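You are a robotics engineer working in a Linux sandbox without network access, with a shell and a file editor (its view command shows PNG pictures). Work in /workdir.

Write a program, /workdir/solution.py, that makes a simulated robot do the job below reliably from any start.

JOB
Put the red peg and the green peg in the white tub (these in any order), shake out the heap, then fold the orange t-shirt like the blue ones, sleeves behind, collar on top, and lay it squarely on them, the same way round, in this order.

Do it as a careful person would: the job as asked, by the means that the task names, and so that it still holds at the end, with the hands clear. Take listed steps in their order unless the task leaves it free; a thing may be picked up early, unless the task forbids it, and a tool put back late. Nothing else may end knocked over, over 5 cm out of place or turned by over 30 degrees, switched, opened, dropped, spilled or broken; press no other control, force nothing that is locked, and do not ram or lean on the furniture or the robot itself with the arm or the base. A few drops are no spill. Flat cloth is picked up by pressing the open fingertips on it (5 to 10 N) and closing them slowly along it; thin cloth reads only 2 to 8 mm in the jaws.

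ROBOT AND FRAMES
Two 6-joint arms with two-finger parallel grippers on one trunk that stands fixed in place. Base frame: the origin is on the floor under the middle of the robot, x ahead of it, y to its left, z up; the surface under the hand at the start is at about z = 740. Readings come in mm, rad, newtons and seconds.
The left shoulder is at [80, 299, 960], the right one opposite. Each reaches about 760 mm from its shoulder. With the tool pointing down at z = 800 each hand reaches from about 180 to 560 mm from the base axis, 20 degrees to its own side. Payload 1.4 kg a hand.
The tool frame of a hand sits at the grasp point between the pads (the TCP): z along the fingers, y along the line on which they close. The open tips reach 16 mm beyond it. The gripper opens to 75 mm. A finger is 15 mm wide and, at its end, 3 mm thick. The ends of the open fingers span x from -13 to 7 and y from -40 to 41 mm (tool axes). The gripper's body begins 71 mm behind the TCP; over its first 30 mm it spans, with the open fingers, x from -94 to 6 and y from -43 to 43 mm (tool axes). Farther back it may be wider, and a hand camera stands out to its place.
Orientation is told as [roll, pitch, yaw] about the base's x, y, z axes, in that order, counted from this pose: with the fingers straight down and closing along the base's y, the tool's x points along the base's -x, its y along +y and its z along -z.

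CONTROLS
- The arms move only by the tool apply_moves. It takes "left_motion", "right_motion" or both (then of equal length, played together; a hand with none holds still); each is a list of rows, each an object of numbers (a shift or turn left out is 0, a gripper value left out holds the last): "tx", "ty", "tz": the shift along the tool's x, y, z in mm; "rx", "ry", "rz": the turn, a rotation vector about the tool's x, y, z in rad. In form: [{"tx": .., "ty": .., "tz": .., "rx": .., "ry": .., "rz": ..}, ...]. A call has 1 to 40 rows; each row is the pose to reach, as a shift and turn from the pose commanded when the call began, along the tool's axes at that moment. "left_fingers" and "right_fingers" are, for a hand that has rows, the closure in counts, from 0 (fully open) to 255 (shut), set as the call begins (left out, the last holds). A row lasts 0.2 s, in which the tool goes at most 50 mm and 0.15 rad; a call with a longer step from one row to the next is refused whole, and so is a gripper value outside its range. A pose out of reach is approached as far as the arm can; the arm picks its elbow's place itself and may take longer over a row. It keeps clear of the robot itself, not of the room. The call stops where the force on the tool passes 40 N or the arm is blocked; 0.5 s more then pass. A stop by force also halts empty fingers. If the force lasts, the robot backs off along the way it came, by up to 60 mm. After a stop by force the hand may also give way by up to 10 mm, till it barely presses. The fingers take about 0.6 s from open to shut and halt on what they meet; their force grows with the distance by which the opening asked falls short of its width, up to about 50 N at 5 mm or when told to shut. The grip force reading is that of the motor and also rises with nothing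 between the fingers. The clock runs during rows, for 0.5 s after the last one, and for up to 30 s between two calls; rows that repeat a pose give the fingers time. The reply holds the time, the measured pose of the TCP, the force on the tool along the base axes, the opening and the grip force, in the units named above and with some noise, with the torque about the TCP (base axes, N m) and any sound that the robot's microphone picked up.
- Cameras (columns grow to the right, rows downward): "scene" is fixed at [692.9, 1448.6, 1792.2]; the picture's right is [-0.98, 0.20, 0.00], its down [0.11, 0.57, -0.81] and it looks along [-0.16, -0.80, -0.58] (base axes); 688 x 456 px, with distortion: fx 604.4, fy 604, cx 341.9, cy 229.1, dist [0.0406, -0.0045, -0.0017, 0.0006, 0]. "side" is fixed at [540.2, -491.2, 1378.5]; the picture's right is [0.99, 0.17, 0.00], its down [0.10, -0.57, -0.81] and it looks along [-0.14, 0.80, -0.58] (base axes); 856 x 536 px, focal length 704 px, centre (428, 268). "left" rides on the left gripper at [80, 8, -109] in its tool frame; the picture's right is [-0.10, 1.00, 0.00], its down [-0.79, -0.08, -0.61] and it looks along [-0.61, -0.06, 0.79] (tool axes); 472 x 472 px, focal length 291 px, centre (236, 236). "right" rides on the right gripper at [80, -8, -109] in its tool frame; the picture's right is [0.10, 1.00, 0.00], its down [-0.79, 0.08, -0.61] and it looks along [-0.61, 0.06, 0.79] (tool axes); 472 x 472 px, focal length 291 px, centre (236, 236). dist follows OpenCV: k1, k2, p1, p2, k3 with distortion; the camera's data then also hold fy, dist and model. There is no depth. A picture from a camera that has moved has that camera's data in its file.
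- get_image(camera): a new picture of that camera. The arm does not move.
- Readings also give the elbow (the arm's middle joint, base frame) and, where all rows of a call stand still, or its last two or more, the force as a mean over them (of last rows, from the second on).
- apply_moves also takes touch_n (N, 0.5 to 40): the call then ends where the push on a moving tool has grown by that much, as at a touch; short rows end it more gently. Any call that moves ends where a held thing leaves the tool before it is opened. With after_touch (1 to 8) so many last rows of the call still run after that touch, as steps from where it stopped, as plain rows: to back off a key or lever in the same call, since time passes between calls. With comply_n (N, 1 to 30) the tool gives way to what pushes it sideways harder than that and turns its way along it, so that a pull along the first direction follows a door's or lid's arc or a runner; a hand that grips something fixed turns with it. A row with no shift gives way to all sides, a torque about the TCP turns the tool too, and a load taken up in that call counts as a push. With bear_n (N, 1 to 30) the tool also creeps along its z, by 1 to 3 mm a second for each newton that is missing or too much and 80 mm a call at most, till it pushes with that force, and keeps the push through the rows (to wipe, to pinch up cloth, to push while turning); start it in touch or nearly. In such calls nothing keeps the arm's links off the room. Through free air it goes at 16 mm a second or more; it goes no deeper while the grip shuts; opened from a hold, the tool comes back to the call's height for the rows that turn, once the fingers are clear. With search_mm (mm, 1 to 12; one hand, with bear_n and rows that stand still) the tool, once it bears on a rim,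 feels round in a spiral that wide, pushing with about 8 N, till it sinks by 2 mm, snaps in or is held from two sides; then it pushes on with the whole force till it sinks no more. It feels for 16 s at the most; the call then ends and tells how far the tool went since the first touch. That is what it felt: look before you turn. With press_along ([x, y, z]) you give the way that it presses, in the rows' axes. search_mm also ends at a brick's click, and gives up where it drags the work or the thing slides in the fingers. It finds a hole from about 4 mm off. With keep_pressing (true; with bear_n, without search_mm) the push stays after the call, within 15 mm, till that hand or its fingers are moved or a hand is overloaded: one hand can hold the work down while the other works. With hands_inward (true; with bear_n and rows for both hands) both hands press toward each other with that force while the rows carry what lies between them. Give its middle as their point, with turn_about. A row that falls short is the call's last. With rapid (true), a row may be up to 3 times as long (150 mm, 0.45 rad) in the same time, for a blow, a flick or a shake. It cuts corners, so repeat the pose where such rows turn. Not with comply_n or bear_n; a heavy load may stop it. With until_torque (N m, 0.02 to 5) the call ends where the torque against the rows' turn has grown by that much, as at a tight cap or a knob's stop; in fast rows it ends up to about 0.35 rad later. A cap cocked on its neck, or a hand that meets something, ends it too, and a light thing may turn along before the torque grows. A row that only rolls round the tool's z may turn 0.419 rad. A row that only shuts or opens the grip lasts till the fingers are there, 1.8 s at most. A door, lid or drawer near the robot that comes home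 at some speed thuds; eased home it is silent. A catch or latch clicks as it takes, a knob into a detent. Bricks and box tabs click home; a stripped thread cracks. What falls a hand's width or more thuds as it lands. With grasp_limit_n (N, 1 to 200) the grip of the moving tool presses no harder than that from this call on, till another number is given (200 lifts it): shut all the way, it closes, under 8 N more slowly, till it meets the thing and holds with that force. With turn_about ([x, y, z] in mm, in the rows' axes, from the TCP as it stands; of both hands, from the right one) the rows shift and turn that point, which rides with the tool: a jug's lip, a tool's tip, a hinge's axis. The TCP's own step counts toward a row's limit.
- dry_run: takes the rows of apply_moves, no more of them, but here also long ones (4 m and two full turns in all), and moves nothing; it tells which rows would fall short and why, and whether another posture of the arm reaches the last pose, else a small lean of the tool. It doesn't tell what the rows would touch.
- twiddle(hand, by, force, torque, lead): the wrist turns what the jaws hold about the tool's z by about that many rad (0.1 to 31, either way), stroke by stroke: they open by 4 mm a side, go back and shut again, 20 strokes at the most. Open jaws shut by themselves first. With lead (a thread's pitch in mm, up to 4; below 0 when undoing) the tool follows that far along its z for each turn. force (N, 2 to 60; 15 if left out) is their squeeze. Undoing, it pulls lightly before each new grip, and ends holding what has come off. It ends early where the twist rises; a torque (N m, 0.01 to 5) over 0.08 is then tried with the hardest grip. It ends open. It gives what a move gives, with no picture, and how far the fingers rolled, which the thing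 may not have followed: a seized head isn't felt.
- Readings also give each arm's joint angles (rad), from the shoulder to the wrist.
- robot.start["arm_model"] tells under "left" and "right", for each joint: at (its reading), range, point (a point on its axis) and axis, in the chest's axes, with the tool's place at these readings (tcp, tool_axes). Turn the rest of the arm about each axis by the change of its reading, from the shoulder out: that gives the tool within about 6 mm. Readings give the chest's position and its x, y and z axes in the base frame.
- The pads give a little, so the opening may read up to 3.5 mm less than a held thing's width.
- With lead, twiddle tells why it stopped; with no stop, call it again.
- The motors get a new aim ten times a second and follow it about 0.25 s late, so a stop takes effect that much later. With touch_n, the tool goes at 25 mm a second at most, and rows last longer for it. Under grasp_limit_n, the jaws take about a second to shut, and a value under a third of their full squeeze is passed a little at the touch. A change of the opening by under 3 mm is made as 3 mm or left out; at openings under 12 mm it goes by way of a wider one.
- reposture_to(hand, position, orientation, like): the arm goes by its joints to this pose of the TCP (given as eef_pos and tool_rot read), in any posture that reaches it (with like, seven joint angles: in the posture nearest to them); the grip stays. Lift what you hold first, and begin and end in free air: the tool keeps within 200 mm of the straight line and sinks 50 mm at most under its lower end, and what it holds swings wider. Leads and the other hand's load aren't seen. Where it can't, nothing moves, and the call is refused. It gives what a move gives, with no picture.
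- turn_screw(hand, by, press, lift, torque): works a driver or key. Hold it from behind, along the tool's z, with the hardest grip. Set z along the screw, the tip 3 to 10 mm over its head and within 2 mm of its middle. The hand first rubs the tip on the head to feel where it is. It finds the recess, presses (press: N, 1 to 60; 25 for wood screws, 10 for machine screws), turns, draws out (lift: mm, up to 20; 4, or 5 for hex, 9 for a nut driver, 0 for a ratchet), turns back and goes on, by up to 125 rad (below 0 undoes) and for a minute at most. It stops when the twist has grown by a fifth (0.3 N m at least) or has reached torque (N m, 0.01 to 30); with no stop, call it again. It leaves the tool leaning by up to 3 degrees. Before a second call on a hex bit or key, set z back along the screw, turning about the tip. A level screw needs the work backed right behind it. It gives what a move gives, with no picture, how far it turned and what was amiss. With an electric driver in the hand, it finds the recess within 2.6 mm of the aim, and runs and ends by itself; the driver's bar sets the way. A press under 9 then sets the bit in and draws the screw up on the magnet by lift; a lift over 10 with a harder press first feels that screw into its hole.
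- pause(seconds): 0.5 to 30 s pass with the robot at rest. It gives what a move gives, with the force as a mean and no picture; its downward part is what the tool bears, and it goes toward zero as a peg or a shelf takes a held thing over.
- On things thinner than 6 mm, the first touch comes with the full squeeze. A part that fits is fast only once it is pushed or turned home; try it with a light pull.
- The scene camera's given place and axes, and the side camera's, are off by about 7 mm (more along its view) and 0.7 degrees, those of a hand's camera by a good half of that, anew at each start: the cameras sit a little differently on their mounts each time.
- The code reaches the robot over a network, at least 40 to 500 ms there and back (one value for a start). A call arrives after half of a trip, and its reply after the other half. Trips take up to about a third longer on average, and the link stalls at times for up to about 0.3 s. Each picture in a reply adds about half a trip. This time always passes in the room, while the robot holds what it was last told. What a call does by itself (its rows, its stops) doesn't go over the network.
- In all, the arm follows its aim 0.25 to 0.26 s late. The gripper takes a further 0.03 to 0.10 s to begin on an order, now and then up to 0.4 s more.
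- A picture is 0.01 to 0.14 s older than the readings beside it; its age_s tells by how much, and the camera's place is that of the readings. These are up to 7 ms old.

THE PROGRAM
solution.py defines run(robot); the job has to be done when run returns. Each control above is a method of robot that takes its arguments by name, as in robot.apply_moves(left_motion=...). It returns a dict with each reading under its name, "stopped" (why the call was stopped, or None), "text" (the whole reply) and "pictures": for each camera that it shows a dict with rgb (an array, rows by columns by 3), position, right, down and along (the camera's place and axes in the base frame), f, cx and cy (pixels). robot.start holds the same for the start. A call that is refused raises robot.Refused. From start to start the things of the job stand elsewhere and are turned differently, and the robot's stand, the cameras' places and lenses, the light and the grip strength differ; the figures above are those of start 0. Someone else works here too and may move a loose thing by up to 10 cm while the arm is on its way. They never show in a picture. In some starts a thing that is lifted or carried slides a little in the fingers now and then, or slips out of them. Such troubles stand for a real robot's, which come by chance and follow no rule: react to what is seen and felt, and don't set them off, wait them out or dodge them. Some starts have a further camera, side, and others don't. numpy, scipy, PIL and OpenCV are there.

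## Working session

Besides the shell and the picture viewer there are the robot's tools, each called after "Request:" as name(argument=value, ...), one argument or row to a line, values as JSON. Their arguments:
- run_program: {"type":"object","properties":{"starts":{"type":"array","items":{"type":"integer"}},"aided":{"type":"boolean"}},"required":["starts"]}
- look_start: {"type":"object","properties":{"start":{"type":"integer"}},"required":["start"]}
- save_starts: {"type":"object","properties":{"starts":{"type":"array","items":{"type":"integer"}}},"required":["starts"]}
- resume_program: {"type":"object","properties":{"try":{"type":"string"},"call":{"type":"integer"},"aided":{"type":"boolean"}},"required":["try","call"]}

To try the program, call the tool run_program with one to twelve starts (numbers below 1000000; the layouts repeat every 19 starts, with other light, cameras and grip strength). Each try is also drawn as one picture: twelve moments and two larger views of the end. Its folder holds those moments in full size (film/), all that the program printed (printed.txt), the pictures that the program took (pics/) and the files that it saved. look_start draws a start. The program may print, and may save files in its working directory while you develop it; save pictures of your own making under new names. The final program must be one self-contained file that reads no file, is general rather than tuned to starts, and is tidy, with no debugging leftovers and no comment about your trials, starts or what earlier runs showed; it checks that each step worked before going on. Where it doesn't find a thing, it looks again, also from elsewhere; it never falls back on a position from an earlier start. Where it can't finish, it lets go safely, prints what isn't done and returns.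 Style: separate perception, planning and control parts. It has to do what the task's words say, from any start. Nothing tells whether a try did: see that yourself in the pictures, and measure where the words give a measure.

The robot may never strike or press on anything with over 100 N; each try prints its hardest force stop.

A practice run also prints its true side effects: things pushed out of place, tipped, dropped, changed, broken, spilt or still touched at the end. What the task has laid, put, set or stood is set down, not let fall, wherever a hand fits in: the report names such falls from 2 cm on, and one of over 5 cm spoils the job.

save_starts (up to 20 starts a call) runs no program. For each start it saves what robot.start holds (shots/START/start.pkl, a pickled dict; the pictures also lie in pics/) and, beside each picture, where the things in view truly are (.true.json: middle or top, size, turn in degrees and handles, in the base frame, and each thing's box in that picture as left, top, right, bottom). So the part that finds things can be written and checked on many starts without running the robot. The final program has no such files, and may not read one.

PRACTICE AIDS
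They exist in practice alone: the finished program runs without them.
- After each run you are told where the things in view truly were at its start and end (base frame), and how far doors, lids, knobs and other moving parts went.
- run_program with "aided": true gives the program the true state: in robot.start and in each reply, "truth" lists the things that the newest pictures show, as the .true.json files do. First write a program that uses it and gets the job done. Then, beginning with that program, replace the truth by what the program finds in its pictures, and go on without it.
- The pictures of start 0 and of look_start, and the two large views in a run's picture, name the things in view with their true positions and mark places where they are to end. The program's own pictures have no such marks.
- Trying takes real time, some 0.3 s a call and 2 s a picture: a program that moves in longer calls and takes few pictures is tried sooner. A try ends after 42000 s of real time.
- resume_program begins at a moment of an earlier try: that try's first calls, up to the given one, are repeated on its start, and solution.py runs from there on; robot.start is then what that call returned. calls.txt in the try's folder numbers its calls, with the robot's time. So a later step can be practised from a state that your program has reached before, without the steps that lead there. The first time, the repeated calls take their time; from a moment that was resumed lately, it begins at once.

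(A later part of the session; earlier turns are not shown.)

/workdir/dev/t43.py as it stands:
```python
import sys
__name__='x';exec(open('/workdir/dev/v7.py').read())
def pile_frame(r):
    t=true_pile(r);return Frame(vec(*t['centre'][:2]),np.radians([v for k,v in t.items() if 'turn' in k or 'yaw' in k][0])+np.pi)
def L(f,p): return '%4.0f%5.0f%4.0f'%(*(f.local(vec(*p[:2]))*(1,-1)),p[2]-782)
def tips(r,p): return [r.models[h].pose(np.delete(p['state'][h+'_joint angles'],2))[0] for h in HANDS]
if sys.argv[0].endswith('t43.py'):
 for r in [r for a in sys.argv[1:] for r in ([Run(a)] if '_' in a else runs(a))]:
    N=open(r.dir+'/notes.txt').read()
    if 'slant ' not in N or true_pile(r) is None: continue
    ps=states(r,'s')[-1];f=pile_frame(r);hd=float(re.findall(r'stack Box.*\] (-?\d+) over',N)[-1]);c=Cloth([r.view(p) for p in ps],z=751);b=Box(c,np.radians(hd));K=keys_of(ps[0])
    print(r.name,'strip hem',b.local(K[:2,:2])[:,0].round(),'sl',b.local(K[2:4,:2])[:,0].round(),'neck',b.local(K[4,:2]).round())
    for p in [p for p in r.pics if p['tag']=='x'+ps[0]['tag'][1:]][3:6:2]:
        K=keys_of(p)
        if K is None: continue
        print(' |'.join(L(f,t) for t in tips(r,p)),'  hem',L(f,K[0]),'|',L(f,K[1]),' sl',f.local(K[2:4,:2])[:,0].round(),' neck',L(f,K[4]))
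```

```bash
cd /workdir && cat src/g_shirt.py src/s_job.py
```

```text
# ---------------------------------------------------------------- perception: how the shirt lies
# The pattern of the flat shirt: u runs across it from its middle, v from the collar to the hem.
HALF_PATTERN = np.array([(0, 12), (54, 0), (68, 12), (139, 45), (243, 122), (192, 195), (155, 182), (152, 425)], float)
PATTERN = np.vstack([HALF_PATTERN, HALF_PATTERN[:0:-1] * (-1, 1)])
CUFF, HEM, SLEEVE_TOP = HALF_PATTERN[4], HALF_PATTERN[7], vec(182, 77)
PATTERN_MIDDLE, PRINT_PLACE = vec(0, 205), vec(0, 186)
PATTERN_GRID = Grid((-400, 400), (-200, 600), 2.0, 0.0)
PATTERN_MASK = PATTERN_GRID.fill(PATTERN)
PATTERN_DEPTH = 2 * (ndimage.distance_transform_edt(PATTERN_MASK) - ndimage.distance_transform_edt(~PATTERN_MASK))
PATTERN_POINTS = PATTERN_GRID.to_table(pixels_of(PATTERN_MASK[::5, ::5]) * 5)
PATTERN_RIM = PATTERN_GRID.to_table(outline_of(PATTERN_MASK))


class Layout(Frame):
    """The pattern on the table, folded once: what would lie before the crease is turned over it."""

    def __init__(self, origin, angle, crease, misfit):
        super().__init__(origin, angle)
        self.crease, self.misfit, self.is_known = crease, misfit, misfit < 0.25

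    def beyond(self, place):
        return (place - self.crease.middle) @ toward(self.crease.heading)

    def mirrored(self, place):
        return place - 2 * self.beyond(place) * toward(self.crease.heading)

    def place_folded(self, uv):
        place = self.place(uv)
        return place if self.beyond(place) > 0 else self.mirrored(place)

    def part_at(self, place):
        """The point of the pattern's rim that lies at a place on the outline, and whether it lies there alone."""
        layers = self.local(np.array([place, self.mirrored(place)]))
        depths = PATTERN_GRID.read(PATTERN_DEPTH, layers)
        uv = layers[depths.argmax()]
        alone = depths.max() < 45 and (depths.min() < -25 or self.beyond(place) < 40)
        return PATTERN_RIM[np.linalg.norm(PATTERN_RIM - uv, axis=1).argmin()], alone

    def front_up(self, cloth):
        """Whether the front of the part that is not turned over looks up."""
        return (cloth.print_place is not None) == (self.beyond(self.place(PRINT_PLACE)) > 0)


def near_side(frame):
    """The sign of u on the side toward the robot."""
    return -1 if frame.axes[0, 0] > 0 else 1


def align(cloth, frame):
    """The frame in which the flat pattern follows the outline and the print best, leaving out the near sleeve."""
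    u, v = frame.local(cloth.outline[::3]).T
    outline = cloth.outline[::3][(near_side(frame) * u < 110) | (v > 260)]

    def misses(change):
        rim = PATTERN_GRID.read(PATTERN_DEPTH, moved(change).local(outline))
        return np.r_[rim, [moved(change).local(cloth.print_place)[0]] * 30]

    def moved(change):
        angle = frame.angle + change[2] / 200
        return Frame(frame.place(PATTERN_MIDDLE) + change[:2] - flat_turn(angle) @ PATTERN_MIDDLE, angle)

    change = np.zeros(3)
    for scale in np.linspace(25, 5, 20):
        miss = misses(change)
        trust = 1 / np.sqrt(1 + (miss / scale) ** 2)
        slopes = np.stack([misses(change + step) - misses(change - step) for step in 2 * np.eye(3)], 1) / 4
        change -= np.linalg.lstsq(slopes * trust[:, None], miss * trust, rcond=None)[0]
    return moved(change)


def open_frame(cloth, layout):
    """The shirt's frame if it lies open and front up, with one side toward the robot."""
    if cloth.print_place is None or layout.misfit > 0.3:
        return None
    frame = align(cloth, layout)
    body = PATTERN_POINTS[np.abs(PATTERN_POINTS[:, 0]) < 125]
    top, bottom = cloth.extent(frame, 85 * near_side(frame))
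    stray = PATTERN_GRID.read(PATTERN_DEPTH, frame.local(cloth.places)) < -20
    marks = [(-85, 44), (-50, 28), (0, 40), (50, 28), (85, 44), (132 * near_side(frame), bottom - 24)]
    checks = (abs(frame.axes[0, 0]) > 0.7, cloth.covers(frame.place(body)).mean() > 0.88, stray.mean() < 0.04,
              np.linalg.norm((frame.local(cloth.print_place) - PRINT_PLACE) / (28, 55)) < 1, 365 < bottom - top < 425,
              cloth.covers(frame.place(marks)).all())
    return frame if all(checks) else None


def seams(cloth, places):
    """How much a raster of places on the cloth looks like thin dark lines, from -1 to 1."""
    points = np.dstack([places, np.full(places.shape[:2], cloth.z)])
    lines, sights = np.zeros((2, *places.shape[:2]))
    for view in cloth.views:
        inside = shrink(view.sample(view.colours().orange & ~view.hidden, points) > 0.5, 2)
        shade = view.sample(np.log(view.rgb[..., 1] + 4.0), points) * inside
        wide, narrow = (blur(shade, sigma) / (blur(inside, sigma) + 1e-4) for sigma in (2.0, 0.8))
        lines += np.clip((wide - narrow) / 0.02, -1, 1) * inside
        sights += inside
    return blur(lines / np.maximum(sights, 1), 0.7)


def find_collar(cloth, box):
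    """How far the U of the collar's seam lies beside the middle of a box's end, and how clearly it shows."""
    step = 1.5
    u, v = np.arange(-105, 105, step), np.arange(-15, 85, step)
    lines = seams(cloth, box.place(np.dstack(np.meshgrid(u, v - box.size[1] / 2))))
    across = np.arange(-51, 51.1, step)
    found = []
    for depth, slope in itertools.product(range(10, 42, 2), np.linspace(-0.25, 0.25, 11)):
        kernel = np.zeros((42, len(across)), np.float32)
        rise = depth * (0.7 * (across / 51) ** 2 + 0.3 * (across / 51) ** 4) + slope * across
        kernel[np.round(38 - rise / step).astype(int), np.arange(len(across))] = 1 / len(across)
        scores = cv2.filter2D(lines, -1, kernel, anchor=(len(across) // 2, 38), borderType=cv2.BORDER_CONSTANT)
        _, clarity, _, (column, _) = cv2.minMaxLoc(scores[v > 30])
        found.append((clarity - 0.3 * abs(slope), u[column]))
    return max(found)[::-1]


def neat_strip(cloth, collar_heading):
    """The shirt's box if it lies straight and front up, with both sides tucked behind."""
    box = Box(cloth, collar_heading)
    if cloth.print_place is None:
        return None
    off = box.local(cloth.print_place) + (0, box.size[1] / 2) - PRINT_PLACE
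    checks = (150 < box.size[0] < 200, 400 < box.size[1] < 455, box.filled > 0.88, box.overhang < 22,
              np.all(np.abs(off) < 28), abs(find_collar(cloth, box)[0]) < 20)
    return box if all(checks) else None


def packet_flaws(cloth, pile):
    """The ways in which the folded shirt differs from the pile's, each as a share of what is still neat."""
    box, uv = Box(cloth, pile.collar_heading), pile.local(cloth.outline)
    low, high = np.percentile(uv, [1, 99], axis=0)
    off_middle, clarity = find_collar(cloth, box)
    return {"edges": np.abs(np.r_[-low, high] - np.tile(pile.size / 2, 2)).max() / 25,
            "size": np.abs(high - low - pile.size).max() / 25,
            "outline": box.overhang / 15,
            "corners": (1 - cloth.area / np.prod(high - low)) / 0.16,
            "middle": abs(off_middle) / 25,
            "front": 0.3 / max(clarity, 0.1) + (cloth.print_place is None)}


def packet_top(view, pile):
    """The level of the folded shirt's highest part, in a picture taken from beside it at about that level."""
    for part in blobs(shrink(view.colours().orange & ~view.hidden, 1), 300)[:1]:
        x, y, z = (view.local_rays(pixels_of(part)) @ view.axes).T
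        return view.position[2] + np.linalg.norm(pile.middle - view.position[:2]) * (z / np.hypot(x, y)).max()
    return np.inf


class FoldedShapes:
    """The outlines that one fold gives the pattern, as coarse rasters along (s) and across (t) the crease."""

    STEP, SLEEVE_WEIGHT, SURPLUS_WEIGHT = 10.0, 0.3, 2.0
    S, T = np.arange(-300.0, 301.0, STEP), np.arange(STEP / 2, 540.0, STEP)
    ANGLES, DEPTHS = np.radians(np.arange(0.0, 360.0, 6.0)), np.arange(0.0, 271.0, STEP)
    SHIFTS = np.arange(-70.0, 71.0, STEP)

    def __init__(self):
        sleeves = np.abs(PATTERN_GRID.points[..., 0]) > HEM[0]
        images = blur(PATTERN_MASK, 2), blur((PATTERN_DEPTH > 8) * np.where(sleeves, self.SLEEVE_WEIGHT, 1), 2)
        across = np.arange(-self.T[-1] - self.DEPTHS[-1], self.T[-1] + 1, self.STEP)
        raster = np.stack(np.meshgrid(across, self.S, indexing="ij"), -1)
        rows = [np.searchsorted(across, side * self.T - self.DEPTHS[:, None] - 1) for side in (1, -1)]
        kernels, totals = [], []
        for angle in self.ANGLES:
            uv = PATTERN_MIDDLE + raster @ flat_turn(angle).T
            covers, weights = (np.maximum(*PATTERN_GRID.read(image, uv)[rows, :]) for image in images)
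            kernels.append(weights + self.SURPLUS_WEIGHT * covers)
            totals.append(weights.sum((1, 2)))
        self.totals = np.ravel(totals)
        self.kernels = np.reshape(kernels, (len(self.totals), -1))
        prints = (PRINT_PLACE - PATTERN_MIDDLE) @ flat_turn(self.ANGLES)
        self.print_t = np.abs(prints[:, :1] + self.DEPTHS).ravel()
        self.print_s = np.repeat(prints[:, 1], len(self.DEPTHS))

    def fit(self, cloth):
        """The layout that explains the cloth best; its misfit is the share of the area that stays unexplained."""
        crease = cloth.near_side()
        axes = flat_turn(crease.heading)
        start = crease.middle + axes[:, 1] * ((cloth.middle - crease.middle) @ axes[:, 1])
        shift, t, s = np.meshgrid(self.SHIFTS, self.T, self.S, indexing="ij")
        seen = cloth.grid.read(cloth.soft, start + np.stack([t, s + shift], -1) @ axes.T).reshape(len(shift), -1)
        misfit = (self.totals[:, None] - self.kernels @ seen.T) * self.STEP ** 2 / cloth.area + self.SURPLUS_WEIGHT
        if cloth.print_place is not None:
            t, s = (cloth.print_place - start) @ axes
            off = np.hypot(self.print_t[:, None] - t, self.print_s[:, None] + self.SHIFTS - s)
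            misfit += np.clip(off - 25, 0, 80) / 300
        i, j, k = np.unravel_index(misfit.argmin(), (len(self.ANGLES), len(self.DEPTHS), len(self.SHIFTS)))
        angle = crease.heading - self.ANGLES[i]
        middle = start + axes @ (self.DEPTHS[j], self.SHIFTS[k])
        return Layout(middle - flat_turn(angle) @ PATTERN_MIDDLE, angle, crease, float(misfit.min()))


# ---------------------------------------------------------------- control: looking around, and the pegs
OVERVIEW = vec(0.8, -0.44, 1.48, 1.4, 1.9, -1.9)
OVERHEAD = vec(0.14, 0.68, 1.08, 1.31, 2.04, -1.41)
CALIBRATION_POSTURES = np.array([[0.35, 0.24, 1.44, 1.46, 1.57, 0.0], [0.54, -0.02, 2.19, 0.57, 1.72, 0.34],
                                 [0.23, 0.02, 1.25, 1.48, 1.28, 0.46], [0.39, 0.06, 1.17, 1.44, 1.47, -0.19],
                                 [0.4, 0.39, 1.28, 1.47, 1.57, -1.17], [0.55, -0.1, 1.37, 1.42, 1.75, -0.71],
                                 OVERVIEW])
OPEN = {hand: FULL_OPENING for hand in HANDS}


class Lookout:
    """Moves the hand cameras to where they see."""

    def __init__(self, rig):
        self.rig, self.first_views = rig, []

    def calibrate(self):
        rig, views = self.rig, self.first_views
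        views += [rig.models[hand].view(rig.robot.start["pictures"][hand], rig.joints(hand)) for hand in HANDS]
        for postures_seen in (CALIBRATION_POSTURES, CALIBRATION_POSTURES - vec(0.15, 0, 0, 0, 0, 0)):
            for q in postures_seen:
                rig.travel({hand: [q] for hand in HANDS}, OPEN)
                views += [rig.look(hand) for hand in HANDS]
            if Calibration(rig.models, views).run() > 0.8:
                break

    def overview(self, openings=None):
        self.rig.travel({hand: [OVERVIEW] for hand in HANDS}, openings)
        return [self.rig.look(hand) for hand in HANDS]

    def look_at(self, hand, place, distance):
        offset = CAMERA_PLACE[hand] + distance * vec(-0.29, 0, 0.957) - TIP
        goal = Goal(over(place, 0), natural_jaw(hand, place), 1.5, offset=offset)
        self.rig.travel(self.rig.plan({hand: [goal]}))
        return self.rig.look(hand)

    def look_down(self, hand, place):
        """Pictures from straight above a place, with the fingers shut and open so that they hide nothing in both."""
        rig = self.rig
        shift = place - rig.models[hand].camera_pose(OVERHEAD)[0][:2]
        rig.travel({hand: rig.moved(hand, OVERHEAD, vec(*shift, 0))}, {hand: 0}, rest=4)
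        shut = rig.look(hand)
        rig.grip({hand: FULL_OPENING})
        opened = rig.look(hand)
        rig.travel({hand: [OVERVIEW]})
        return shut, opened

    def look_across(self, hand, place, z):
        """A picture of a place from beside it, with the camera under the hand at the level z."""
        rig, way = self.rig, unit(vec(0.3, -SIDE[hand]))
        goal = Goal((*place - 350 * way, z), heading_of(way) + np.pi / 2, 0.2, lean=1.18,
                    offset=CAMERA_PLACE[hand] - TIP)
        rig.travel(rig.plan({hand: [goal]}), {hand: FULL_OPENING}, rest=3)
        view = rig.look(hand)
        rig.travel({hand: [OVERVIEW]})
        return view

    def search(self, finder, what, hand, distance, hint=None):
        """Looks from one place after another until a finder's thing shows, and shows again from straight above.

        Returns the thing and that last view."""
        def guesses():
            if hint is not None:
                yield hint
            for views in (lambda: self.first_views, lambda: self.overview(), lambda: [self.rig.look("scene")]):
                found = finder(views())
                if found is not None:
                    yield found.middle
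            yield from (vec(x, y * SIDE[hand]) for x in (480, 380) for y in (380, 240, 480, 100))

        for place in guesses():
            for _ in range(2):
                view = self.look_at(hand, place, distance)
                found = finder([view])
                if found is None or np.linalg.norm(found.middle - place) < 70:
                    break
                place = found.middle
            if found is not None:
                return found, view
        raise Trouble(f"the {what} was not found")


class PegWork:
    """Sets the pegs down side by side in the tub."""

    HAND = "left"
    HOVER_Z, GRASP_Z = TABLE_Z + 85, TABLE_Z + 4
    OPENING, SLOT = 42.0, 14.0

    def __init__(self, rig, lookout):
        self.rig, self.lookout = rig, lookout
        self.tub, self.carrying = None, False

    def stow(self, colours):
        """Goes on until all the pegs are seen in the tub."""
        trouble = Trouble("a peg does not stay in the tub")
        for _ in range(10):
            try:
                if self.advance(colours):
                    return
            except Trouble as mishap:
                trouble = mishap
                self.recover()
        raise trouble

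    def advance(self, colours):
        """Looks into the tub and fetches a peg that is missing there. Returns whether none was."""
        tub, view = self.lookout.search(find_tub, "tub", self.HAND, 330, self.tub)
        self.tub = tub.middle
        self.rig.things["tub"] = (self.tub, TUB_RADIUS + 20)
        seen = {colour: find_peg([view], colour) for colour in colours}
        inside = {colour: peg for colour, peg in seen.items()
                  if peg and np.linalg.norm(peg.middle - self.tub) < TUB_RADIUS - 8}
        missing = [colour for colour in colours if colour not in inside]
        if missing and not self.carrying:
            colour = missing[0]
            finder = functools.partial(find_peg, colour=colour)
            self.pick(colour, seen[colour] or self.lookout.search(finder, f"{colour} peg", self.HAND, 330)[0])
        if missing:
            self.place(next(iter(inside.values()), None))
        return not missing

    def holds(self):
        return 6 < self.rig.width(self.HAND) < 32

    def recover(self):
        """Takes the hand up; it keeps a peg that it still carries."""
        rig, hand = self.rig, self.HAND
        self.carrying = self.carrying and self.holds()
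        with contextlib.suppress(Trouble):
            rise = rig.shifted({hand: max(self.HOVER_Z - rig.tip(hand)[2], 5) * UP})
            rig.play(rig.path().through(rise, GENTLE))
            rig.settle()
            if not self.carrying:
                rig.grip({hand: self.OPENING}, grasp_limit_n=200)

    def descent(self, place, z, jaw):
        """The postures over a place and down at it."""
        return self.rig.plan({self.HAND: [Goal((*place, level), jaw, 0.6, sway=0.17) for level in (self.HOVER_Z, z)]})

    def pick(self, colour, peg):
        rig, hand = self.rig, self.HAND
        for _ in range(4):
            steps = self.descent(peg.middle, self.GRASP_Z, peg.heading + np.pi / 2)
            rig.travel(steps, {hand: self.OPENING})
            before, peg = peg, find_peg([rig.look(hand)], colour)
            if peg is None:
                raise Trouble(f"the {colour} peg is no longer there")
            if np.linalg.norm(peg.middle - before.middle) < 8 and abs(np.sin(peg.heading - before.heading)) < 0.2:
                break
        down = rig.path().bent(hand, steps[hand][1:], vec(*peg.middle, self.GRASP_Z))
        rig.play(rig.path().through({hand: down}, GENTLE))
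        self.level_with(self.GRASP_Z)
        rig.grip({hand: 0}, rows=5, grasp_limit_n=20)
        self.carrying = self.holds()
        if not self.carrying:
            rig.grip({hand: self.OPENING})
            raise Trouble(f"the {colour} peg was missed")
        rig.play(rig.path().through(rig.shifted({hand: 80 * UP}), STEADY))

    def place(self, neighbour):
        rig, hand = self.rig, self.HAND
        jaw = natural_jaw(hand, self.tub)
        if neighbour is not None:
            jaw = neighbour.heading + np.pi / 2
            jaw += np.pi * (toward(jaw) @ (neighbour.middle - self.tub) > 0)
        self.tub = self.lookout.search(find_tub, "tub", hand, 300, self.tub)[0].middle
        slot = self.tub + self.SLOT * toward(jaw)
        rest = self.GRASP_Z + TUB_FLOOR
        steps = self.descent(slot, rest, jaw)
        rig.play(rig.path().travel(steps, STEADY).wait(1).through(part_of(steps, 1), GENTLE))
        if not self.holds():
            raise Trouble("the peg has left the fingers")
        self.level_with(rest)
        self.carrying = False
        rig.grip({hand: rig.width(hand) + 12}, grasp_limit_n=200)
        rig.play(rig.path().through(part_of(steps, 0, 1), GENTLE))

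    def level_with(self, z):
        """Makes up for the soft joints where they have left the fingertips too high."""
        high = self.rig.tip(self.HAND)[2] - z
        if high > 2:
            self.rig.play(self.rig.path().through(self.rig.shifted({self.HAND: -min(high, 7) * UP}), GENTLE))
```

```bash
cd /workdir && cat src/n_moves.py
```

```text
# ---------------------------------------------------------------- planning: where to take the shirt and how to move it
PINCH_OPENING, PINCH_INSET = 44.0, 12.0
LAY_START_X, LAY_END_X, SHAKE_X, TRAIL_X = 725.0, 298.0, 470.0, 400.0
SHAKE_HEIGHT, SHAKE_STROKE = 510.0, 95.0
STRIP_WIDTH, UPPER_HALF = 182.0, 224.0
Grip = collections.namedtuple("Grip", "tip part")


def over(place, height):
    return vec(*place, TABLE_Z + height)


def pinch_goal(tip, inset, slack=np.pi / 2):
    return Goal(over(tip.middle - inset * toward(tip.heading), 1), tip.heading, slack)


def cross(a, b):
    return a[..., 0] * b[..., 1] - a[..., 1] * b[..., 0]


def is_sideways(a, b):
    return a[0] * b[0] > 100 ** 2 and abs(a[1] - b[1]) > 150


def opening_value(a, b):
    """How well the shirt hangs open between two points of its pattern."""
    along = (PATTERN_POINTS - a) @ unit(b - a)
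    below = (cross(unit(b - a), PATTERN_POINTS - a) > 0).mean()
    beside = ((along < -20) | (along > np.linalg.norm(b - a) + 20)).mean()
    return max(below, 1 - below) - 0.6 * beside + 0.3 * is_sideways(a, b)


def holds_on(cloth, layout, pile):
    """Free places by which to take the shirt, each with a cost: near its corners and the tops of its sleeves."""
    wanted = [(tip.middle, cost, 40) for tip, cost in cloth.corners()[:8]]
    if layout.is_known:
        wanted += [(layout.place_folded(SLEEVE_TOP * (side, 1)), 0.27, 25) for side in (1, -1)]
    free = cloth.outline[cloth.is_clear(cloth.outline) & (pile.outside(cloth.outline) > 25)]
    holds = []
    for place, cost, leeway in wanted:
        distances = np.linalg.norm(free - place, axis=1)
        if distances.min(initial=np.inf) < (leeway if layout.beyond(place) > 220 else 18):
            holds.append((cloth.tip_at(free[distances.argmin()]), cost + max(distances.min() - 18, 0) / 250))
    return holds


def first_holds(cloth, pile):
    """Pinches by which one hand can lift the shirt: on the pile if it lies there, or else at its corners."""
    if cloth.covers([pile.middle])[0]:
        places = pile.place([(-50, -55), (50, -55), (-50, 60), (50, 60), (0, 0)])
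        return [Goal((*place, PILE_Z + 5), pile.angle, np.pi / 2) for place in places[cloth.covers(places)]]
    tips = [tip for tip, _ in cloth.corners()] + [cloth.farthest_from(place) for place in (vec(900, 0), pile.middle)]
    tips.sort(key=lambda tip: not cloth.is_clear([tip.middle])[0])
    return [pinch_goal(tip, PINCH_INSET, 1.0) for tip in tips if pile.outside(tip.middle) > 40]


def grip_choices(cloth, layout, pile):
    """A hold for each hand by which to lift the shirt, the most promising choices first."""
    ranked = []
    for (a, cost_a), (b, cost_b) in itertools.permutations(holds_on(cloth, layout, pile), 2):
        apart = a.middle - b.middle
        if np.linalg.norm(apart) < 130 or unit(apart)[1] < -0.4:
            continue
        if layout.is_known:
            (part_a, alone_a), (part_b, alone_b) = layout.part_at(a.middle), layout.part_at(b.middle)
            value = opening_value(part_a, part_b) + 0.25 * (int(alone_a) + int(alone_b)) - 0.8 * (cost_a + cost_b)
            keeps_face = cross(part_b - part_a, PATTERN_MIDDLE - part_a) > 0
            value += 0.2 * (layout.front_up(cloth) == keeps_face) + (a.middle[0] + b.middle[0]) / 8000
            value -= 0.4 * (max(layout.beyond(a.middle), layout.beyond(b.middle)) < 80)
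        else:
            part_a = part_b = None
            far = max(layout.beyond(a.middle), layout.beyond(b.middle))
            value = (np.linalg.norm(apart) + 1.5 * far) / 500 - 2 * (cost_a + cost_b)
        ranked.append((value + 0.05 * unit(apart)[1], {"left": Grip(a, part_a), "right": Grip(b, part_b)}))
    return [grips for _, grips in sorted(ranked, key=lambda entry: -entry[0])]


class Spread:
    """The shirt is held up between both hands, shaken, and drawn onto the table toward the robot."""

    def __init__(self, grips, lane):
        self.tips = {hand: grip.tip for hand, grip in grips.items()}
        left, right = (grips[hand].part for hand in HANDS)
        self.span, self.centre, self.leads = 455.0, lane, dict.fromkeys(HANDS, 0.0)
        if left is not None:
            self.span = np.linalg.norm(left - right) - 40
            self.centre -= (PATTERN_MIDDLE - (left + right) / 2) @ unit(left - right)
        if left is not None and is_sideways(left, right):
            self.leads = {hand: np.clip(SIDE[hand] * (abs(left[0]) - abs(right[0])), 0, 56) for hand in HANDS}
            # Pleats make the holds seem nearer to each other than they are, and stay in unless the side is drawn taut.
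            top, bottom = min(left[1], right[1], CUFF[1]), min(max(left[1], right[1]) + 110, HEM[1])
            self.span = bottom - top - 28
            self.centre = lane - (PATTERN_MIDDLE[1] - (top + bottom) / 2) * np.sign(left[1] - right[1])
        swing = wrap(np.pi / 2 - heading_of(self.tips["left"].middle - self.tips["right"].middle))
        self.jaws = {hand: np.pi * round((tip.heading + swing) / np.pi) for hand, tip in self.tips.items()}

    def goal(self, hand, x, height, sway):
        y = self.centre + SIDE[hand] * self.span / 2
        return Goal(over((x, y), height), self.jaws[hand], 1.6, sway=sway, care=6)

    def lifting(self, hand):
        """Half way up, the top and the bottom of the shake."""
        tip = self.tips[hand]
        top, low = (self.goal(hand, SHAKE_X, SHAKE_HEIGHT + self.leads[hand] - dip, 0.75) for dip in (0, SHAKE_STROKE))
        place = 0.6 * tip.middle + 0.4 * top.point[:2]
        return [Goal(over(place, 220), 0.6 * tip.heading + 0.4 * top.jaw, 1.6, sway=0.5), top, low]

    def laying(self, hand):
        lead = self.leads[hand]
        return [self.goal(hand, LAY_START_X, 410 + lead, 1.5), self.goal(hand, 540, 220 + lead, 0.5),
                self.goal(hand, 395 - 0.4 * lead, 80 + 0.7 * lead, 0.25), self.goal(hand, LAY_END_X - lead, 20, 0.5)]


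def trail_goals(hand, place, lane):
    """One hand lifts the shirt, shakes it, and draws it out along the table toward its own side."""
    side = SIDE[hand]
    points = [over(0.6 * place + 0.4 * vec(TRAIL_X, lane), 280), over((TRAIL_X + 20, lane), 590),
              over((TRAIL_X + 20, lane), 590 - SHAKE_STROKE), over((TRAIL_X, lane - 190 * side), 500),
              over((TRAIL_X, lane + 215 * side), 110)]
    return [Goal(point, natural_jaw(hand, point), 0.6) for point in points]


def put_down_goals(hand, lane):
    """One hand takes the hanging shirt to the lane and lowers it onto the table."""
    points = [over((TRAIL_X + 30, lane + y * SIDE[hand]), height) for y, height in ((0, 420), (-120, 330), (120, 50))]
    return [Goal(point, natural_jaw(hand, point), 1.0, sway=0.5) for point in points]


def strip_frames(side, pile):
    """Places for the shirt with its sides tucked in that keep off the pile, those easiest to reach first."""
    rim = list(itertools.product((-100, 100), np.linspace(-225, 225, 16)))
    for y, x, degrees in itertools.product((40, 20, 0, -20, -40), (472, 490, 455), (38, 31, 45)):
        strip = Frame(vec(x, -side * y), side * np.radians(degrees) + np.pi / 2)
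        if pile.outside(strip.place(rim)).min() > 5:
            yield strip


def tuck_goals(cloth, frame, strip):
    """Both hands lift the shirt by the ends of its near fold line, so that the near sleeve hangs behind.

    They lay the far sleeve down going outward, and the body over it coming back."""
    side, half = near_side(frame), STRIP_WIDTH / 2
    u = side * (half - 2) + frame.local(cloth.print_place)[0] / 2
    top, bottom = cloth.extent(frame, u)
    ends = vec(top + 15, bottom - 14)[::side]
    outward, turned = (heading_of(-side * axes[:, 0]) for axes in (frame.axes, strip.axes))
    turned = outward + wrap(turned - outward)
    track = [(65, 300, 0), (-half, 175, 0), (35 - half, 145, 0), (15, 80, 0.4), (half - 8, 22, 0.8)]
    goals = {}
    for hand, v in zip(HANDS, ends):
        place = frame.place((u, v))
        goals[hand] = [Goal(over(place, 1), outward, 0.2), Goal(over(place + (25, 0), 335), outward, 0.2, sway=0.5)]
        goals[hand] += [Goal(over(strip.place((side * across, v - ends.mean())), height), turned, 0.2, tilt, 0.5)
                        for across, height, tilt in track]
    return goals


def crease_goals(strip):
    """Pats on both folded edges of the strip, from the shoulders down."""
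    places = itertools.product((strip.size[0] / 2 - 16) * vec(-1, 1), vec(72, 110, 175) - strip.size[1] / 2)
    return [Goal(over(strip.place(uv), -2), strip.collar_heading, 0.2) for uv in places]


def smoothing_goals(pile):
    """Pats on the folded shirt, from its fold toward its collar."""
    return [Goal((*pile.place((u, v)), PILE_Z + 1), pile.angle, 0.3)
            for v in (95, 60, 25, -10, -45) for u in (22, -22)]


def fold_goal(hand, half, frame, height, **freedom):
    """The goal of one of the hands that hold the strip side by side, about a frame's origin."""
    side = SIDE[hand]
    return Goal(over(frame.place((side * half, 0)), height), frame.collar_heading, lean=0.1 + 0.3 * side, **freedom)


def middle_goals(line, half):
    """A pinch for each hand on the line across the strip's middle."""
    return {hand: [fold_goal(hand, half, line, 1, slack=0.1)] for hand in HANDS}


class Carry:
    """Both hands lift the strip by its middle, which folds it, and lay it on the pile from the collar end on.

    The hands roll toward each other once they hold, which keeps the tucked sides from spreading. Where the left arm
    is too short to hang the strip over the far end of the pile, a swing takes it the rest of the way."""

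    CLEAR, TOP, STRETCH = 242.0, PILE_Z - TABLE_Z, 768.0
    ROLL, TWIST = 0.55, 0.7
    Stop = collections.namedtuple("Stop", "place turned height tilt rolled")

    def __init__(self, line, half, pile, ease):
        self.left_hand, self.ease = half * pile.axes[:, 0] - BASE["left"][:2], ease
        ahead, outward = toward(pile.collar_heading), unit(pile.place((0, -60)) + self.left_hand)
        tilt = np.arcsin(np.clip(ahead @ outward / 0.92, 0.3, 0.98))
        hang = pile.place((0, 37 * (tilt - 0.5) - 132))
        far = self.drawn_in(hang, self.CLEAR, unit(ahead + outward))
        short = np.linalg.norm(hang - far)
        self.swing = np.clip(2 * short, 60, 145) if short > 15 else 0.0
        start = far - self.swing * unit(ahead + outward)
        stops = [self.Stop(line.origin, 0, self.CLEAR - self.TOP, 0.25, 1),
                 self.Stop((line.origin + start) / 2 - (25, 0), 0.8, self.CLEAR, tilt, 1),
                 self.Stop(start, 1, self.CLEAR, tilt, 1),
                 self.Stop(far, 1, self.CLEAR - (15 if self.swing else 42), tilt, 1)]
        for v, height, rolled in ((-53, 157, 1), (22, 99, 0.8), (66, 50, 0.4), (86, 22 + ease / 2, 0)):
            place = self.drawn_in(pile.place((0, v)), height, outward)
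            stops.append(self.Stop(place, 1, height, 0.7 + rolled * (tilt - 0.7), rolled))
        self.goals = middle_goals(line, half)
        for stop, hand in itertools.product(stops, HANDS):
            frame = Frame(stop.place, line.angle + stop.turned * wrap(pile.angle - line.angle))
            inward = stop.rolled * SIDE[hand]
            self.goals[hand].append(fold_goal(hand, half, frame, self.TOP + stop.height, slack=0.6, tilt=stop.tilt,
                                              sway=0.75, roll=self.ROLL * inward, twist=self.TWIST * inward))

    def drawn_in(self, place, height, way):
        """A place over the pile, moved back against a way as far as the left arm's length demands."""
        places = place - np.arange(0.0, 200.0, 2.0)[:, None] * way
        out = np.linalg.norm(places + self.left_hand, axis=1) - SHOULDER_OUT
        lengths = np.hypot(out, PILE_Z + height - BASE["left"][2])
        return places[np.argmax(lengths < self.STRETCH - self.ease * (1 - height / 320))]
```

```bash
cd /workdir && cat src/r_rig.py; cat dev/v16.py; cat dev/e5.py; cat dev/tap.py; cat dev/spy.py
```

```text
# ---------------------------------------------------------------- control: the robot
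CALL_ROWS = 40
JOINT_STIFFNESS = vec(80e3, 80e3, 80e3, 10e3, 10e3, 10e3)
JOINT_STICKING = vec(0.0035, 0.009, 0.008, 0.006, 0.007, 0.006)
JOINT_BIAS = vec(0.0, 0.004, -0.002, 0.0, 0.0, 0.0)


class Rig:
    """Plays paths and takes pictures, keeping track of what each arm was last told."""

    def __init__(self, robot):
        self.robot = robot
        self.reading = robot.start
        self.models = {hand: ArmModel(hand) for hand in HANDS}
        self.lead = {hand: np.zeros(6) for hand in HANDS}
        self.aim, self.told, self.things, self.unsure = {}, {}, {}, set()
        self.lose_track(HANDS)

    def joints(self, hand):
        return np.delete(self.reading[f"{hand}_joint angles"], 2)

    def tip(self, hand):
        return self.models[hand].pose(self.joints(hand))[0]

    def aimed_tip(self, hand):
        return self.models[hand].pose(self.aim[hand])[0]

    def jaw(self, hand):
        return heading_of(self.models[hand].pose(self.aim[hand])[1][:, 1])

    def width(self, hand):
        return self.reading[f"{hand}_width"]

    def force(self, hand):
        return vec(*self.reading[f"{hand}_force"])

    def path(self):
        return Path(self.models, self.aim)

    def reaches(self, hand, goal):
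        return any(len(postures(self.models[hand], goal, flip, self.things.values())[0]) for flip in (0, np.pi))

    def try_plan(self, goals, holding=False):
        return plan(self.models, self.aim, goals, holding, tuple(self.things.values()))

    def plan(self, goals, holding=False):
        steps, _ = self.try_plan(goals, holding)
        if steps is None:
            raise Trouble("a place is out of reach")
        return steps

    def orders(self, hand, path, first):
        """The joint angles to ask for in one call: ahead of the path by what friction and its forces take."""
        rows, lead = path.rows[hand], self.lead[hand]
        orders = [self.told[hand]]
        for index in range(first + 1, min(first + 1 + CALL_ROWS, len(rows))):
            lead[:] = np.clip(lead + 2 * (rows[index] - rows[index - 1]), -JOINT_STICKING, JOINT_STICKING)
            give = self.models[hand].slopes(rows[index]) @ path.force(hand, index) / JOINT_STIFFNESS
            order = np.clip(rows[index] + lead + JOINT_BIAS + give, JOINT_LOW + 0.018, JOINT_HIGH - 0.018)
            excess = max(row_load(hand, np.array([orders[-1], order])) / 3, 1)
            orders.append(orders[-1] + (order - orders[-1]) / excess)
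        return np.array(orders)

    def send(self, orders, openings, options):
        """Makes one call. Returns the row that fell a little short and so ended it, if any did."""
        call = {f"{hand}_fingers": round(255 * (1 - min(mm / FULL_OPENING, 1))) for hand, mm in openings.items()}
        for hand, q in orders.items():
            tcp, axes = forward(hand, q)
            steps = np.c_[(tcp[1:] - tcp[0]) @ axes[0], rotvec_of(axes[0].T @ axes[1:])]
            call[f"{hand}_motion"] = [dict(zip(("tx", "ty", "tz", "rx", "ry", "rz"), row)) for row in steps.tolist()]
            if row_load(hand, q) > 1:
                call["rapid"] = True
        try:
            self.reading = self.robot.apply_moves(**call, **options)
        except self.robot.Refused as refusal:
            raise Trouble(f"a move was refused: {refusal}") from refusal
        shortfalls = re.findall(r"\(row (\d+):.*?short by ([\d.]+) mm", self.reading["text"])
        if self.reading["stopped"] or any(float(mm) > 30 for _, mm in shortfalls):
            self.lose_track(orders)
            raise Trouble(self.reading["stopped"] or "a move fell short")
        return min((int(row) for row, _ in shortfalls), default=None)

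    def play(self, path, openings=None, **options):
        """Plays a path, setting the openings (mm) as it begins."""
        openings = openings or {}
        hands = [hand for hand, rows in path.rows.items() if hand in openings or np.ptp(rows, axis=0).max() > 1e-6]
        done = 0
        while hands and done < len(path.rows["left"]) - 1:
            orders = {hand: self.orders(hand, path, done) for hand in hands}
            short_row = self.send(orders, openings, options)
            done += short_row or len(orders[hands[0]]) - 1
            for hand in hands:
                self.aim[hand], self.told[hand] = path.rows[hand][done], orders[hand][-1]
            self.check_arrival(hands, 110)
            if short_row:
                self.lose_track(hands)

    def check_arrival(self, hands, within):
        if any(np.linalg.norm(self.tip(hand) - self.aimed_tip(hand)) > within for hand in hands):
            self.lose_track(hands)
            raise Trouble("a hand did not get to its place")

    def lose_track(self, hands):
        for hand in hands:
            self.aim[hand] = self.told[hand] = self.joints(hand)
        self.unsure.update(hands)

    def settle(self, hands=HANDS):
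        """In free air, gives an arm its aim anew as an absolute pose where a stop has left it in doubt."""
        for hand in sorted(self.unsure.intersection(hands)):
            tcp, axes = forward(hand, self.told[hand])
            angles = Rotation.from_matrix(axes @ TOOL_DOWN).as_euler("xyz")
            try:
                self.reading = self.robot.reposture_to(hand=hand, position=tcp.tolist(), orientation=angles.tolist(),
                                                       like=np.insert(self.told[hand], 2, 0).tolist())
            except self.robot.Refused:
                self.lose_track([hand])
            else:
                self.unsure.discard(hand)
                self.check_arrival([hand], 0 if self.reading["stopped"] else 30)

    def travel(self, steps, openings=None, rest=1):
        """Goes to the postures and rests there for some rows, so that a picture agrees with the readings."""
        self.play(self.path().travel(steps).wait(rest), openings)
        self.settle(steps)

    def moved(self, hand, q, shift):
        """A posture like q, with the fingertips shifted."""
        tip, axes = self.models[hand].pose(q)
        exact = self.models[hand].joints(tip + shift, axes)
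        return exact[None] if joint_room(exact) > 0.02 else self.path().bent(hand, q[None], tip + shift)

    def shifted(self, shifts):
        return {hand: self.moved(hand, self.aim[hand], shift) for hand, shift in shifts.items()}

    def backed_off(self, steps, height):
        """The first of the postures, raised: along leaning fingers, or in another way where that leaves no room."""
        def room(choice):
            both = {**self.aim, **{hand: q[0] for hand, q in zip(steps, choice)}}
            gaps = [room_gap(hand, both[hand]) for hand in steps] + [true_gap(self.models, both["left"], both["right"])]
            return np.minimum(gaps, 3).sum()

        choices = []
        for hand, q in steps.items():
            back = UP - self.models[hand].pose(q[0])[1][:, 2]
            ways = back / max(back[2], 1), UP, vec(0.25, 0, 1), vec(-0.25, 0, 1), vec(0, 0.3 * SIDE[hand], 1)
            choices.append([self.moved(hand, q[0], way * height) for way in ways])
        return dict(zip(steps, max(itertools.product(*choices), key=room)))

    def grip(self, openings, rows=1, newtons=0.0, **options):
        self.play(self.path().press(openings, newtons, rows), openings, **options)

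    def look(self, camera):
        picture = self.robot.get_image(camera=camera)["pictures"][camera]
        if camera not in HANDS:
            view = View(camera, picture)
        else:
            view = self.models[camera].view(picture, self.joints(camera))
            if self.models[camera].hidden is not None:
                view.hidden = self.models[camera].hidden_at(self.width(camera))
        for hand in HANDS:
            if hand != camera:
                view.hide(*hull_spheres(hand, self.joints(hand) + self.models[hand].offsets))
        return view
# unaided: final overhead pictures in the pile frame that the program measured, with the true end marks from the report
import sys
_m16=__name__;__name__='y';exec(open('/workdir/dev/v10.py').read())
def own_pile(r):
    l=[l for l in open(r.dir+'/notes.txt') if '] Box' in l][-1];v=list(map(float,re.findall(r'-?[\d.]+',l.split('Box')[1])[:5]))
    return Patch(vec(*v[:2]),np.radians(v[4]+90),vec(*v[2:4]))
pile_frame=own_pile
if _m16=='__main__':
    ims=[];lab=[]
    for r in runs(sys.argv[1]):
        E=ends(r)
        for i,ps in enumerate(E):
            if sys.argv[2:] or i==len(E)-1: ims.append(endpanel(r,ps));lab.append(f'{r.name[9:]}.{i}')
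    save(mont(ims,7,235,235,lab) if sys.argv[2:] else mont(ims,6,280,280,lab))
_run=run
def run(robot):
    tap=Tap(robot); spy(tap)
    try: _run(tap)
    except Exception:
        tap.note(traceback.format_exc()[-700:]); print('EXC')


import pickle, time as _time, traceback, os
class Tap:
    """dev only: logs every call"""
    def __init__(s, robot):
        s._r=robot; s.start=robot.start; s.Refused=robot.Refused; s.f=open('log2.pkl','wb'); s.t=open('notes.txt','w'); s.n=0; s.clock=robot.start['clock']; s.t0=_time.time(); s.truth=robot.start.get('truth')
        s.put('start',{},robot.start)
    def put(s,name,kw,r):
        r=dict(r); r['pictures']={c:{k:v for k,v in p.items() if k!='rgb'} for c,p in (r.get('pictures') or {}).items()}
        pickle.dump((name,kw,r,_time.time()-s.t0,_time.process_time()),s.f); s.f.flush()
    def note(s,*a):
        with np.printoptions(precision=2,suppress=True,linewidth=200):
            print('[%d %.0fs %.0fm]'%(s.n,s.clock,(_time.time()-s.t0)/60),*a,file=s.t,flush=True)
    def keep(s,tag,obj):
        pickle.dump(('keep',{'tag':tag},{'obj':obj},_time.time()-s.t0,_time.process_time()),s.f); s.f.flush()
    def __getattr__(s,name):
        fn=getattr(s._r,name)
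        def call(**kw):
            s.n+=1
            try: r=fn(**kw)
            except s.Refused as e:
                s.put(name,kw,{'refused':str(e)}); s.note('REFUSED',name,str(e)[:200]); raise
            s.clock=r.get('clock',s.clock); s.truth=r.get('truth') or s.truth
            if r.get('stopped'): s.note('STOP',r['stopped'])
            for line in r['text'].split('\n'):
                if 'short by' in line and name!='dry_run': s.note(line[:250])
            s.put(name,kw,r); return r
        return call
def keep_models(tap,rig): tap.keep('models',{h:dict(m.__dict__) for h,m in rig.models.items()})
def start_no(): return int(os.getcwd().split('start')[-1].split('_')[0])


FILM=False
def fmt(x):
    if isinstance(x,Box): return 'Box(%s %s %d over %.0f fill %.2f)'%(x.origin.round(),x.size.round(),np.degrees(wrap(x.collar_heading)),x.overhang,x.filled)
    if isinstance(x,Layout): return 'Lay(%s %d m%.2f)'%(x.origin.round(),np.degrees(wrap(x.angle)),x.misfit)
    if isinstance(x,Frame): return 'Frame(%s %d)'%(x.origin.round(),np.degrees(wrap(x.angle)))
    if isinstance(x,Cloth): return 'Cloth(%d%s)'%(x.area/100,'' if x.print_place is None else ' sun')
    if isinstance(x,Spot): return 'Spot(%s %d)'%(x.middle.round(),np.degrees(wrap(x.heading)))
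    if isinstance(x,Spread): return 'Spread(%d y%d %s)'%(x.span,x.centre,[round(v) for v in x.leads.values()])
    if isinstance(x,(list,tuple)): return '['+' '.join(map(fmt,x))+']'
    if isinstance(x,dict): return '{'+','.join(k[0] for k in x)+'}'
    if isinstance(x,float): return '%.1f'%x
    return str(x)[:30]
def spy(tap):
    def wrapm(cls,name,after=None,quiet=False):
        fn=getattr(cls,name)
        def w(self,*a,**k):
            rig=self.rig
            if not quiet: tap.note(name,*map(fmt,a))
            try: r=fn(self,*a,**k)
            except Trouble as t:
                if not getattr(t,'noted',0): tap.note('TROUBLE',name,t,rig.width('left'),rig.width('right')); t.noted=1
                raise
            if after: after(self,r,*a)
            return r
        setattr(cls,name,w)
    def tagged(cls,name,tag):
        fn=getattr(cls,name)
        def w(self,*a,**k):
            tap.keep('tag',tag); return fn(self,*a,**k)
        setattr(cls,name,w)
    def pinched(self,r,steps,*a):
        o=[];rig=self.rig
        for h,q in steps.items():
            p,ax=rig.models[h].pose(q[0]); o.append((h[0],p[:2].round().astype(int).tolist(),'jaw',round(np.degrees(heading_of(ax[:,1]))),'w',rig.width(h)))
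            tap.keep('pinch',(h,p,ax[:,1],cnt[0]))
        tap.note('  pinched',*o)
    cnt=[0]; sv=ShirtWork.survey
    def survey(self,*a):
        cnt[0]+=1; tap.keep('tag','s%d'%cnt[0]); c=sv(self,*a); tap.keep('tag','x%d'%cnt[0])
        tap.note('S%d'%cnt[0],fmt(c)); return c
    ShirtWork.survey=survey
    for n in ('shake_out','lay_again','lay','tuck_sides','stack','put_down'): wrapm(ShirtWork,n)
    tagged(ShirtWork,'locate_pile','pile'); tagged(ShirtWork,'inspect','end')
    wrapm(ShirtWork,'locate_pile',lambda s,r:tap.note('Box(%s %s %d)'%(s.pile.middle.round(),s.pile.size.round(),np.degrees(wrap(s.pile.collar_heading)))),True)
    def ended(s,r):
        o=['%s%.2f'%(k[0],v) for k,v in r.items() if k!='place' or v>0.1]
        for t in tap.truth or []:
            if 'orange' in t['name']:
                C=s.pile.local(np.array(t['corners'])[:,:2]);K=s.pile.local(np.array(t['own_corners']+[t['neck']])[:,:2])
                o.append('| u %.0f %.0f f %.0f %.0f top %.0f open %.2f cuffs %.0f hem %.0f neck %.0f'%(C[:,0].max(),C[:,0].min(),-min(C[:,1].min(),K[4,1]),-C[:,1].max(),t['top_z']-782,t['lies_open'],K[2,0]-K[3,0],K[0,0]-K[1,0],K[4,0]))
        tap.note('END',*o)
    wrapm(ShirtWork,'inspect',ended,True)
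    wrapm(Lookout,'calibrate',lambda s,r:keep_models(tap,s.rig),True)
    def filmed(name):
        fn=getattr(ShirtWork,name)
        def w(self,*a,**k):
            rig=self.rig
            def play(*a,**k):
                Rig.play(rig,*a,**k); rig.look('side' if 'side' in tap.start['pictures'] or tap.start['clock']>1 else 'scene')
            rig.play=play
            try: return fn(self,*a,**k)
            finally: del rig.play
        setattr(ShirtWork,name,w)
    if FILM: filmed('stack')
    wrapm(ClothHands,'pinch',pinched,True); wrapm(PegWork,'advance',None,True); wrapm(ShirtWork,'survey',None,True)
```

```bash
cd /workdir && ls runs/042_start141 && cat dev/v10.py && for d in runs/04[12]_start*; do echo $d $(grep END $d/notes.txt | tail -1); done
```

```text
calls.txt
film
film.png
log2.pkl
notes.txt
pics
printed.txt
solution.py
import sys
_m10=__name__;__name__='x';exec(open('/workdir/dev/t43.py').read())
def ends(r):
    e=[p for p in r.pics if p['tag']=='end' and p['cam']=='right']
    return [e[i:i+2] for i in range(0,len(e)-1,2)]
def endpanel(r,ps,R=150,z=793):
    f=pile_frame(r);u=np.arange(-R,R,1.0);pts=f.place(np.dstack(np.meshgrid(u,u)));P=np.dstack([pts,np.full(pts.shape[:2],z)])
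    V=[r.view(p) for p in ps];im=V[1].sample(V[1].rgb,P);m=V[1].sample(V[1].hidden,P)>0.1;im[m]=V[0].sample(V[0].rgb,P)[m]
    im=im[...,::-1].astype(np.uint8).copy()
    cv2.rectangle(im,(int(R-94.5),int(R-114.5)),(int(R+94.5),int(R+114.5)),(0,255,0),1)
    for t in ps[1]['truth'] or []:
        if 'orange' in t['name']:
            for c in f.local(np.array(t['corners'])[:,:2]): cv2.circle(im,(c+R).astype(int).tolist(),3,(255,255,255),-1)
            cv2.circle(im,(f.local(np.array(t['neck'][:2]))+R).astype(int).tolist(),3,(255,0,255),-1)
    return im
if _m10=='__main__':
    ims=[];lab=[]
    for r in runs(sys.argv[1]):
        if sys.argv[2:] and r.name[9:] not in sys.argv[2:]: continue
        for i,ps in enumerate(ends(r)): ims.append(endpanel(r,ps));lab.append(f'{r.name[9:]}.{i}')
    save(mont(ims,7,235,235,lab))
runs/041_start133 [175 449s 68m] END e0.21 s0.24 o0.25 c0.61 m0.24 f0.38 h0.26
runs/041_start134 [525 1337s 167m] END e0.71 s0.36 o0.29 c0.65 m0.72 f0.43 h0.40
runs/041_start135 [383 1116s 134m] END e0.22 s0.17 o0.28 c0.54 m0.72 f0.38 h0.39
runs/041_start136 [214 491s 75m] END e0.21 s0.16 o0.32 c0.53 m0.54 f0.37 h0.57
runs/041_start137 [112 256s 33m] END e0.53 s0.27 o0.42 c0.62 m0.06 f0.38 h0.40
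runs/041_start138 [367 939s 126m] END e0.30 s0.55 o0.25 c0.70 m0.06 f0.39 h0.53
runs/041_start140 [153 362s 47m] END e0.64 s0.47 o0.40 c0.68 m0.24 f0.39 h0.44
runs/041_start143 [211 545s 83m] END e0.45 s0.39 o0.33 c0.68 m0.18 f0.39 h0.30
runs/041_start144 [134 316s 42m] END e0.45 s0.22 o0.33 c0.64 m0.36 f0.39 h0.25
runs/041_start145 [109 250s 30m] END e0.50 s0.05 o0.33 c1.00 m0.66 f0.40 h0.52
runs/041_start148 [256 591s 92m] END e0.28 s0.06 o0.47 c0.67 m0.30 f0.36 h0.54
runs/041_start151 [354 882s 120m] END e0.37 s0.38 o0.23 c0.52 m0.42 f0.38 h0.47
runs/042_start139 [380 1046s 132m] END e0.50 s0.38 o0.50 c0.82 m0.72 f0.40 h0.14
runs/042_start141 [106 247s 36m] END e0.47 s0.64 o0.25 c0.61 m0.78 f0.37 h0.50
runs/042_start142 [248 690s 99m] END e0.40 s0.33 o0.27 c0.57 m0.30 f0.39 h0.52
runs/042_start146 [202 462s 67m] END e0.28 s0.15 o0.33 c0.76 m0.00 f0.43 h0.61
runs/042_start147 [212 498s 68m] END e0.44 s0.56 o0.35 c0.60 m0.78 f0.36 h0.37
runs/042_start149 [127 277s 43m] END e0.31 s0.28 o0.43 c0.63 m0.12 f0.41 h0.37
runs/042_start150 [203 497s 81m] END e0.52 s0.25 o0.28 c0.55 m0.66 f0.40 h0.34
runs/042_start153 [112 262s 37m] END e0.54 s0.36 o0.42 c0.67 m0.42 f0.39 h0.43
runs/042_start154 [441 1075s 141m] END e0.24 s0.25 o0.20 c0.56 m0.00 f0.38 h0.72
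runs/042_start159 [130 314s 44m] END e0.31 s0.16 o0.32 c0.58 m0.60 f0.40 h0.37
runs/042_start163 [505 1323s 155m] END e0.62 s0.18 o0.24 c0.71 m0.06 f0.36 h0.46
runs/042_start164 [336 848s 113m] END e0.62 s0.12 o0.30 c0.71 m0.12 f0.48 h0.65
```

```bash
cd /workdir && cat dev/t69.py; cat dev/t43.py | head -60; ls runs/042_start141/pics | head -3; ls keep | tail -3
```

```text
import sys
A=sys.argv[1:];sys.argv=sys.argv[:1];exec(open('/workdir/dev/t47.py').read())
ims=[];lab=[];g=Grid((170,770),(-290,310),2.4,745)
for r in [r for a in A for r in runs(a)]:
    N=open(r.dir+'/notes.txt').read();o=[];parts=re.split(r'\] S\d+ Cloth',N)
    for ps in states(r,'s'):
        k=int(ps[0]['tag'][1:]);txt=parts[k];before=parts[k-1]
        if 'stack Box' in txt: o.append('STACK |');continue
        if 'tuck_sides' in before:
            c=Cloth([r.view(p) for p in ps],z=751);hd=np.radians(38)*(1 if abs(float(re.findall(r'tuck_sides.*\] (-?\d+)\)',before)[0]))>90 else -1);b=Box(c,hd)
            off=b.local(c.print_place) + (0, b.size[1] / 2) - PRINT_PLACE if c.print_place is not None else vec(0,0)
            o.append('BAD(%s f%.2f o%.0f sun%s col%.0f)'%(b.size.round(),b.filled,b.overhang,off.round(),find_collar(c,b)[0]));ims.append(strippic(r,ps));lab.append(f'{r.name[9:]} s{k}');continue
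        if 'shake_out' in txt: o.append('SH');continue
        c=Cloth([r.view(p) for p in ps]);lay=F.fit(c);fr='*'*(c.print_place is not None);w=why(c,lay);o.append(w+fr)
        if fr and len(w)<3 and w not in('OK','M'): ims.append(panel(r,ps,g)[0]);lab.append(f'{r.name[9:]} s{k} {w}')
    print(r.name[9:],' '.join(o))
save(mont(ims,7,235,235,lab))
import sys
__name__='x';exec(open('/workdir/dev/v7.py').read())
def pile_frame(r):
    t=true_pile(r);return Frame(vec(*t['centre'][:2]),np.radians([v for k,v in t.items() if 'turn' in k or 'yaw' in k][0])+np.pi)
def L(f,p): return '%4.0f%5.0f%4.0f'%(*(f.local(vec(*p[:2]))*(1,-1)),p[2]-782)
def tips(r,p): return [r.models[h].pose(np.delete(p['state'][h+'_joint angles'],2))[0] for h in HANDS]
if sys.argv[0].endswith('t43.py'):
 for r in [r for a in sys.argv[1:] for r in ([Run(a)] if '_' in a else runs(a))]:
    N=open(r.dir+'/notes.txt').read()
    if 'slant ' not in N or true_pile(r) is None: continue
    ps=states(r,'s')[-1];f=pile_frame(r);hd=float(re.findall(r'stack Box.*\] (-?\d+) over',N)[-1]);c=Cloth([r.view(p) for p in ps],z=751);b=Box(c,np.radians(hd));K=keys_of(ps[0])
    print(r.name,'strip hem',b.local(K[:2,:2])[:,0].round(),'sl',b.local(K[2:4,:2])[:,0].round(),'neck',b.local(K[4,:2]).round())
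    for p in [p for p in r.pics if p['tag']=='x'+ps[0]['tag'][1:]][3:6:2]:
        K=keys_of(p)
        if K is None: continue
        print(' |'.join(L(f,t) for t in tips(r,p)),'  hem',L(f,K[0]),'|',L(f,K[1]),' sl',f.local(K[2:4,:2])[:,0].round(),' neck',L(f,K[4]))
000_left.json
000_left.png
000_right.json
042_start159
042_start163
042_start164
```

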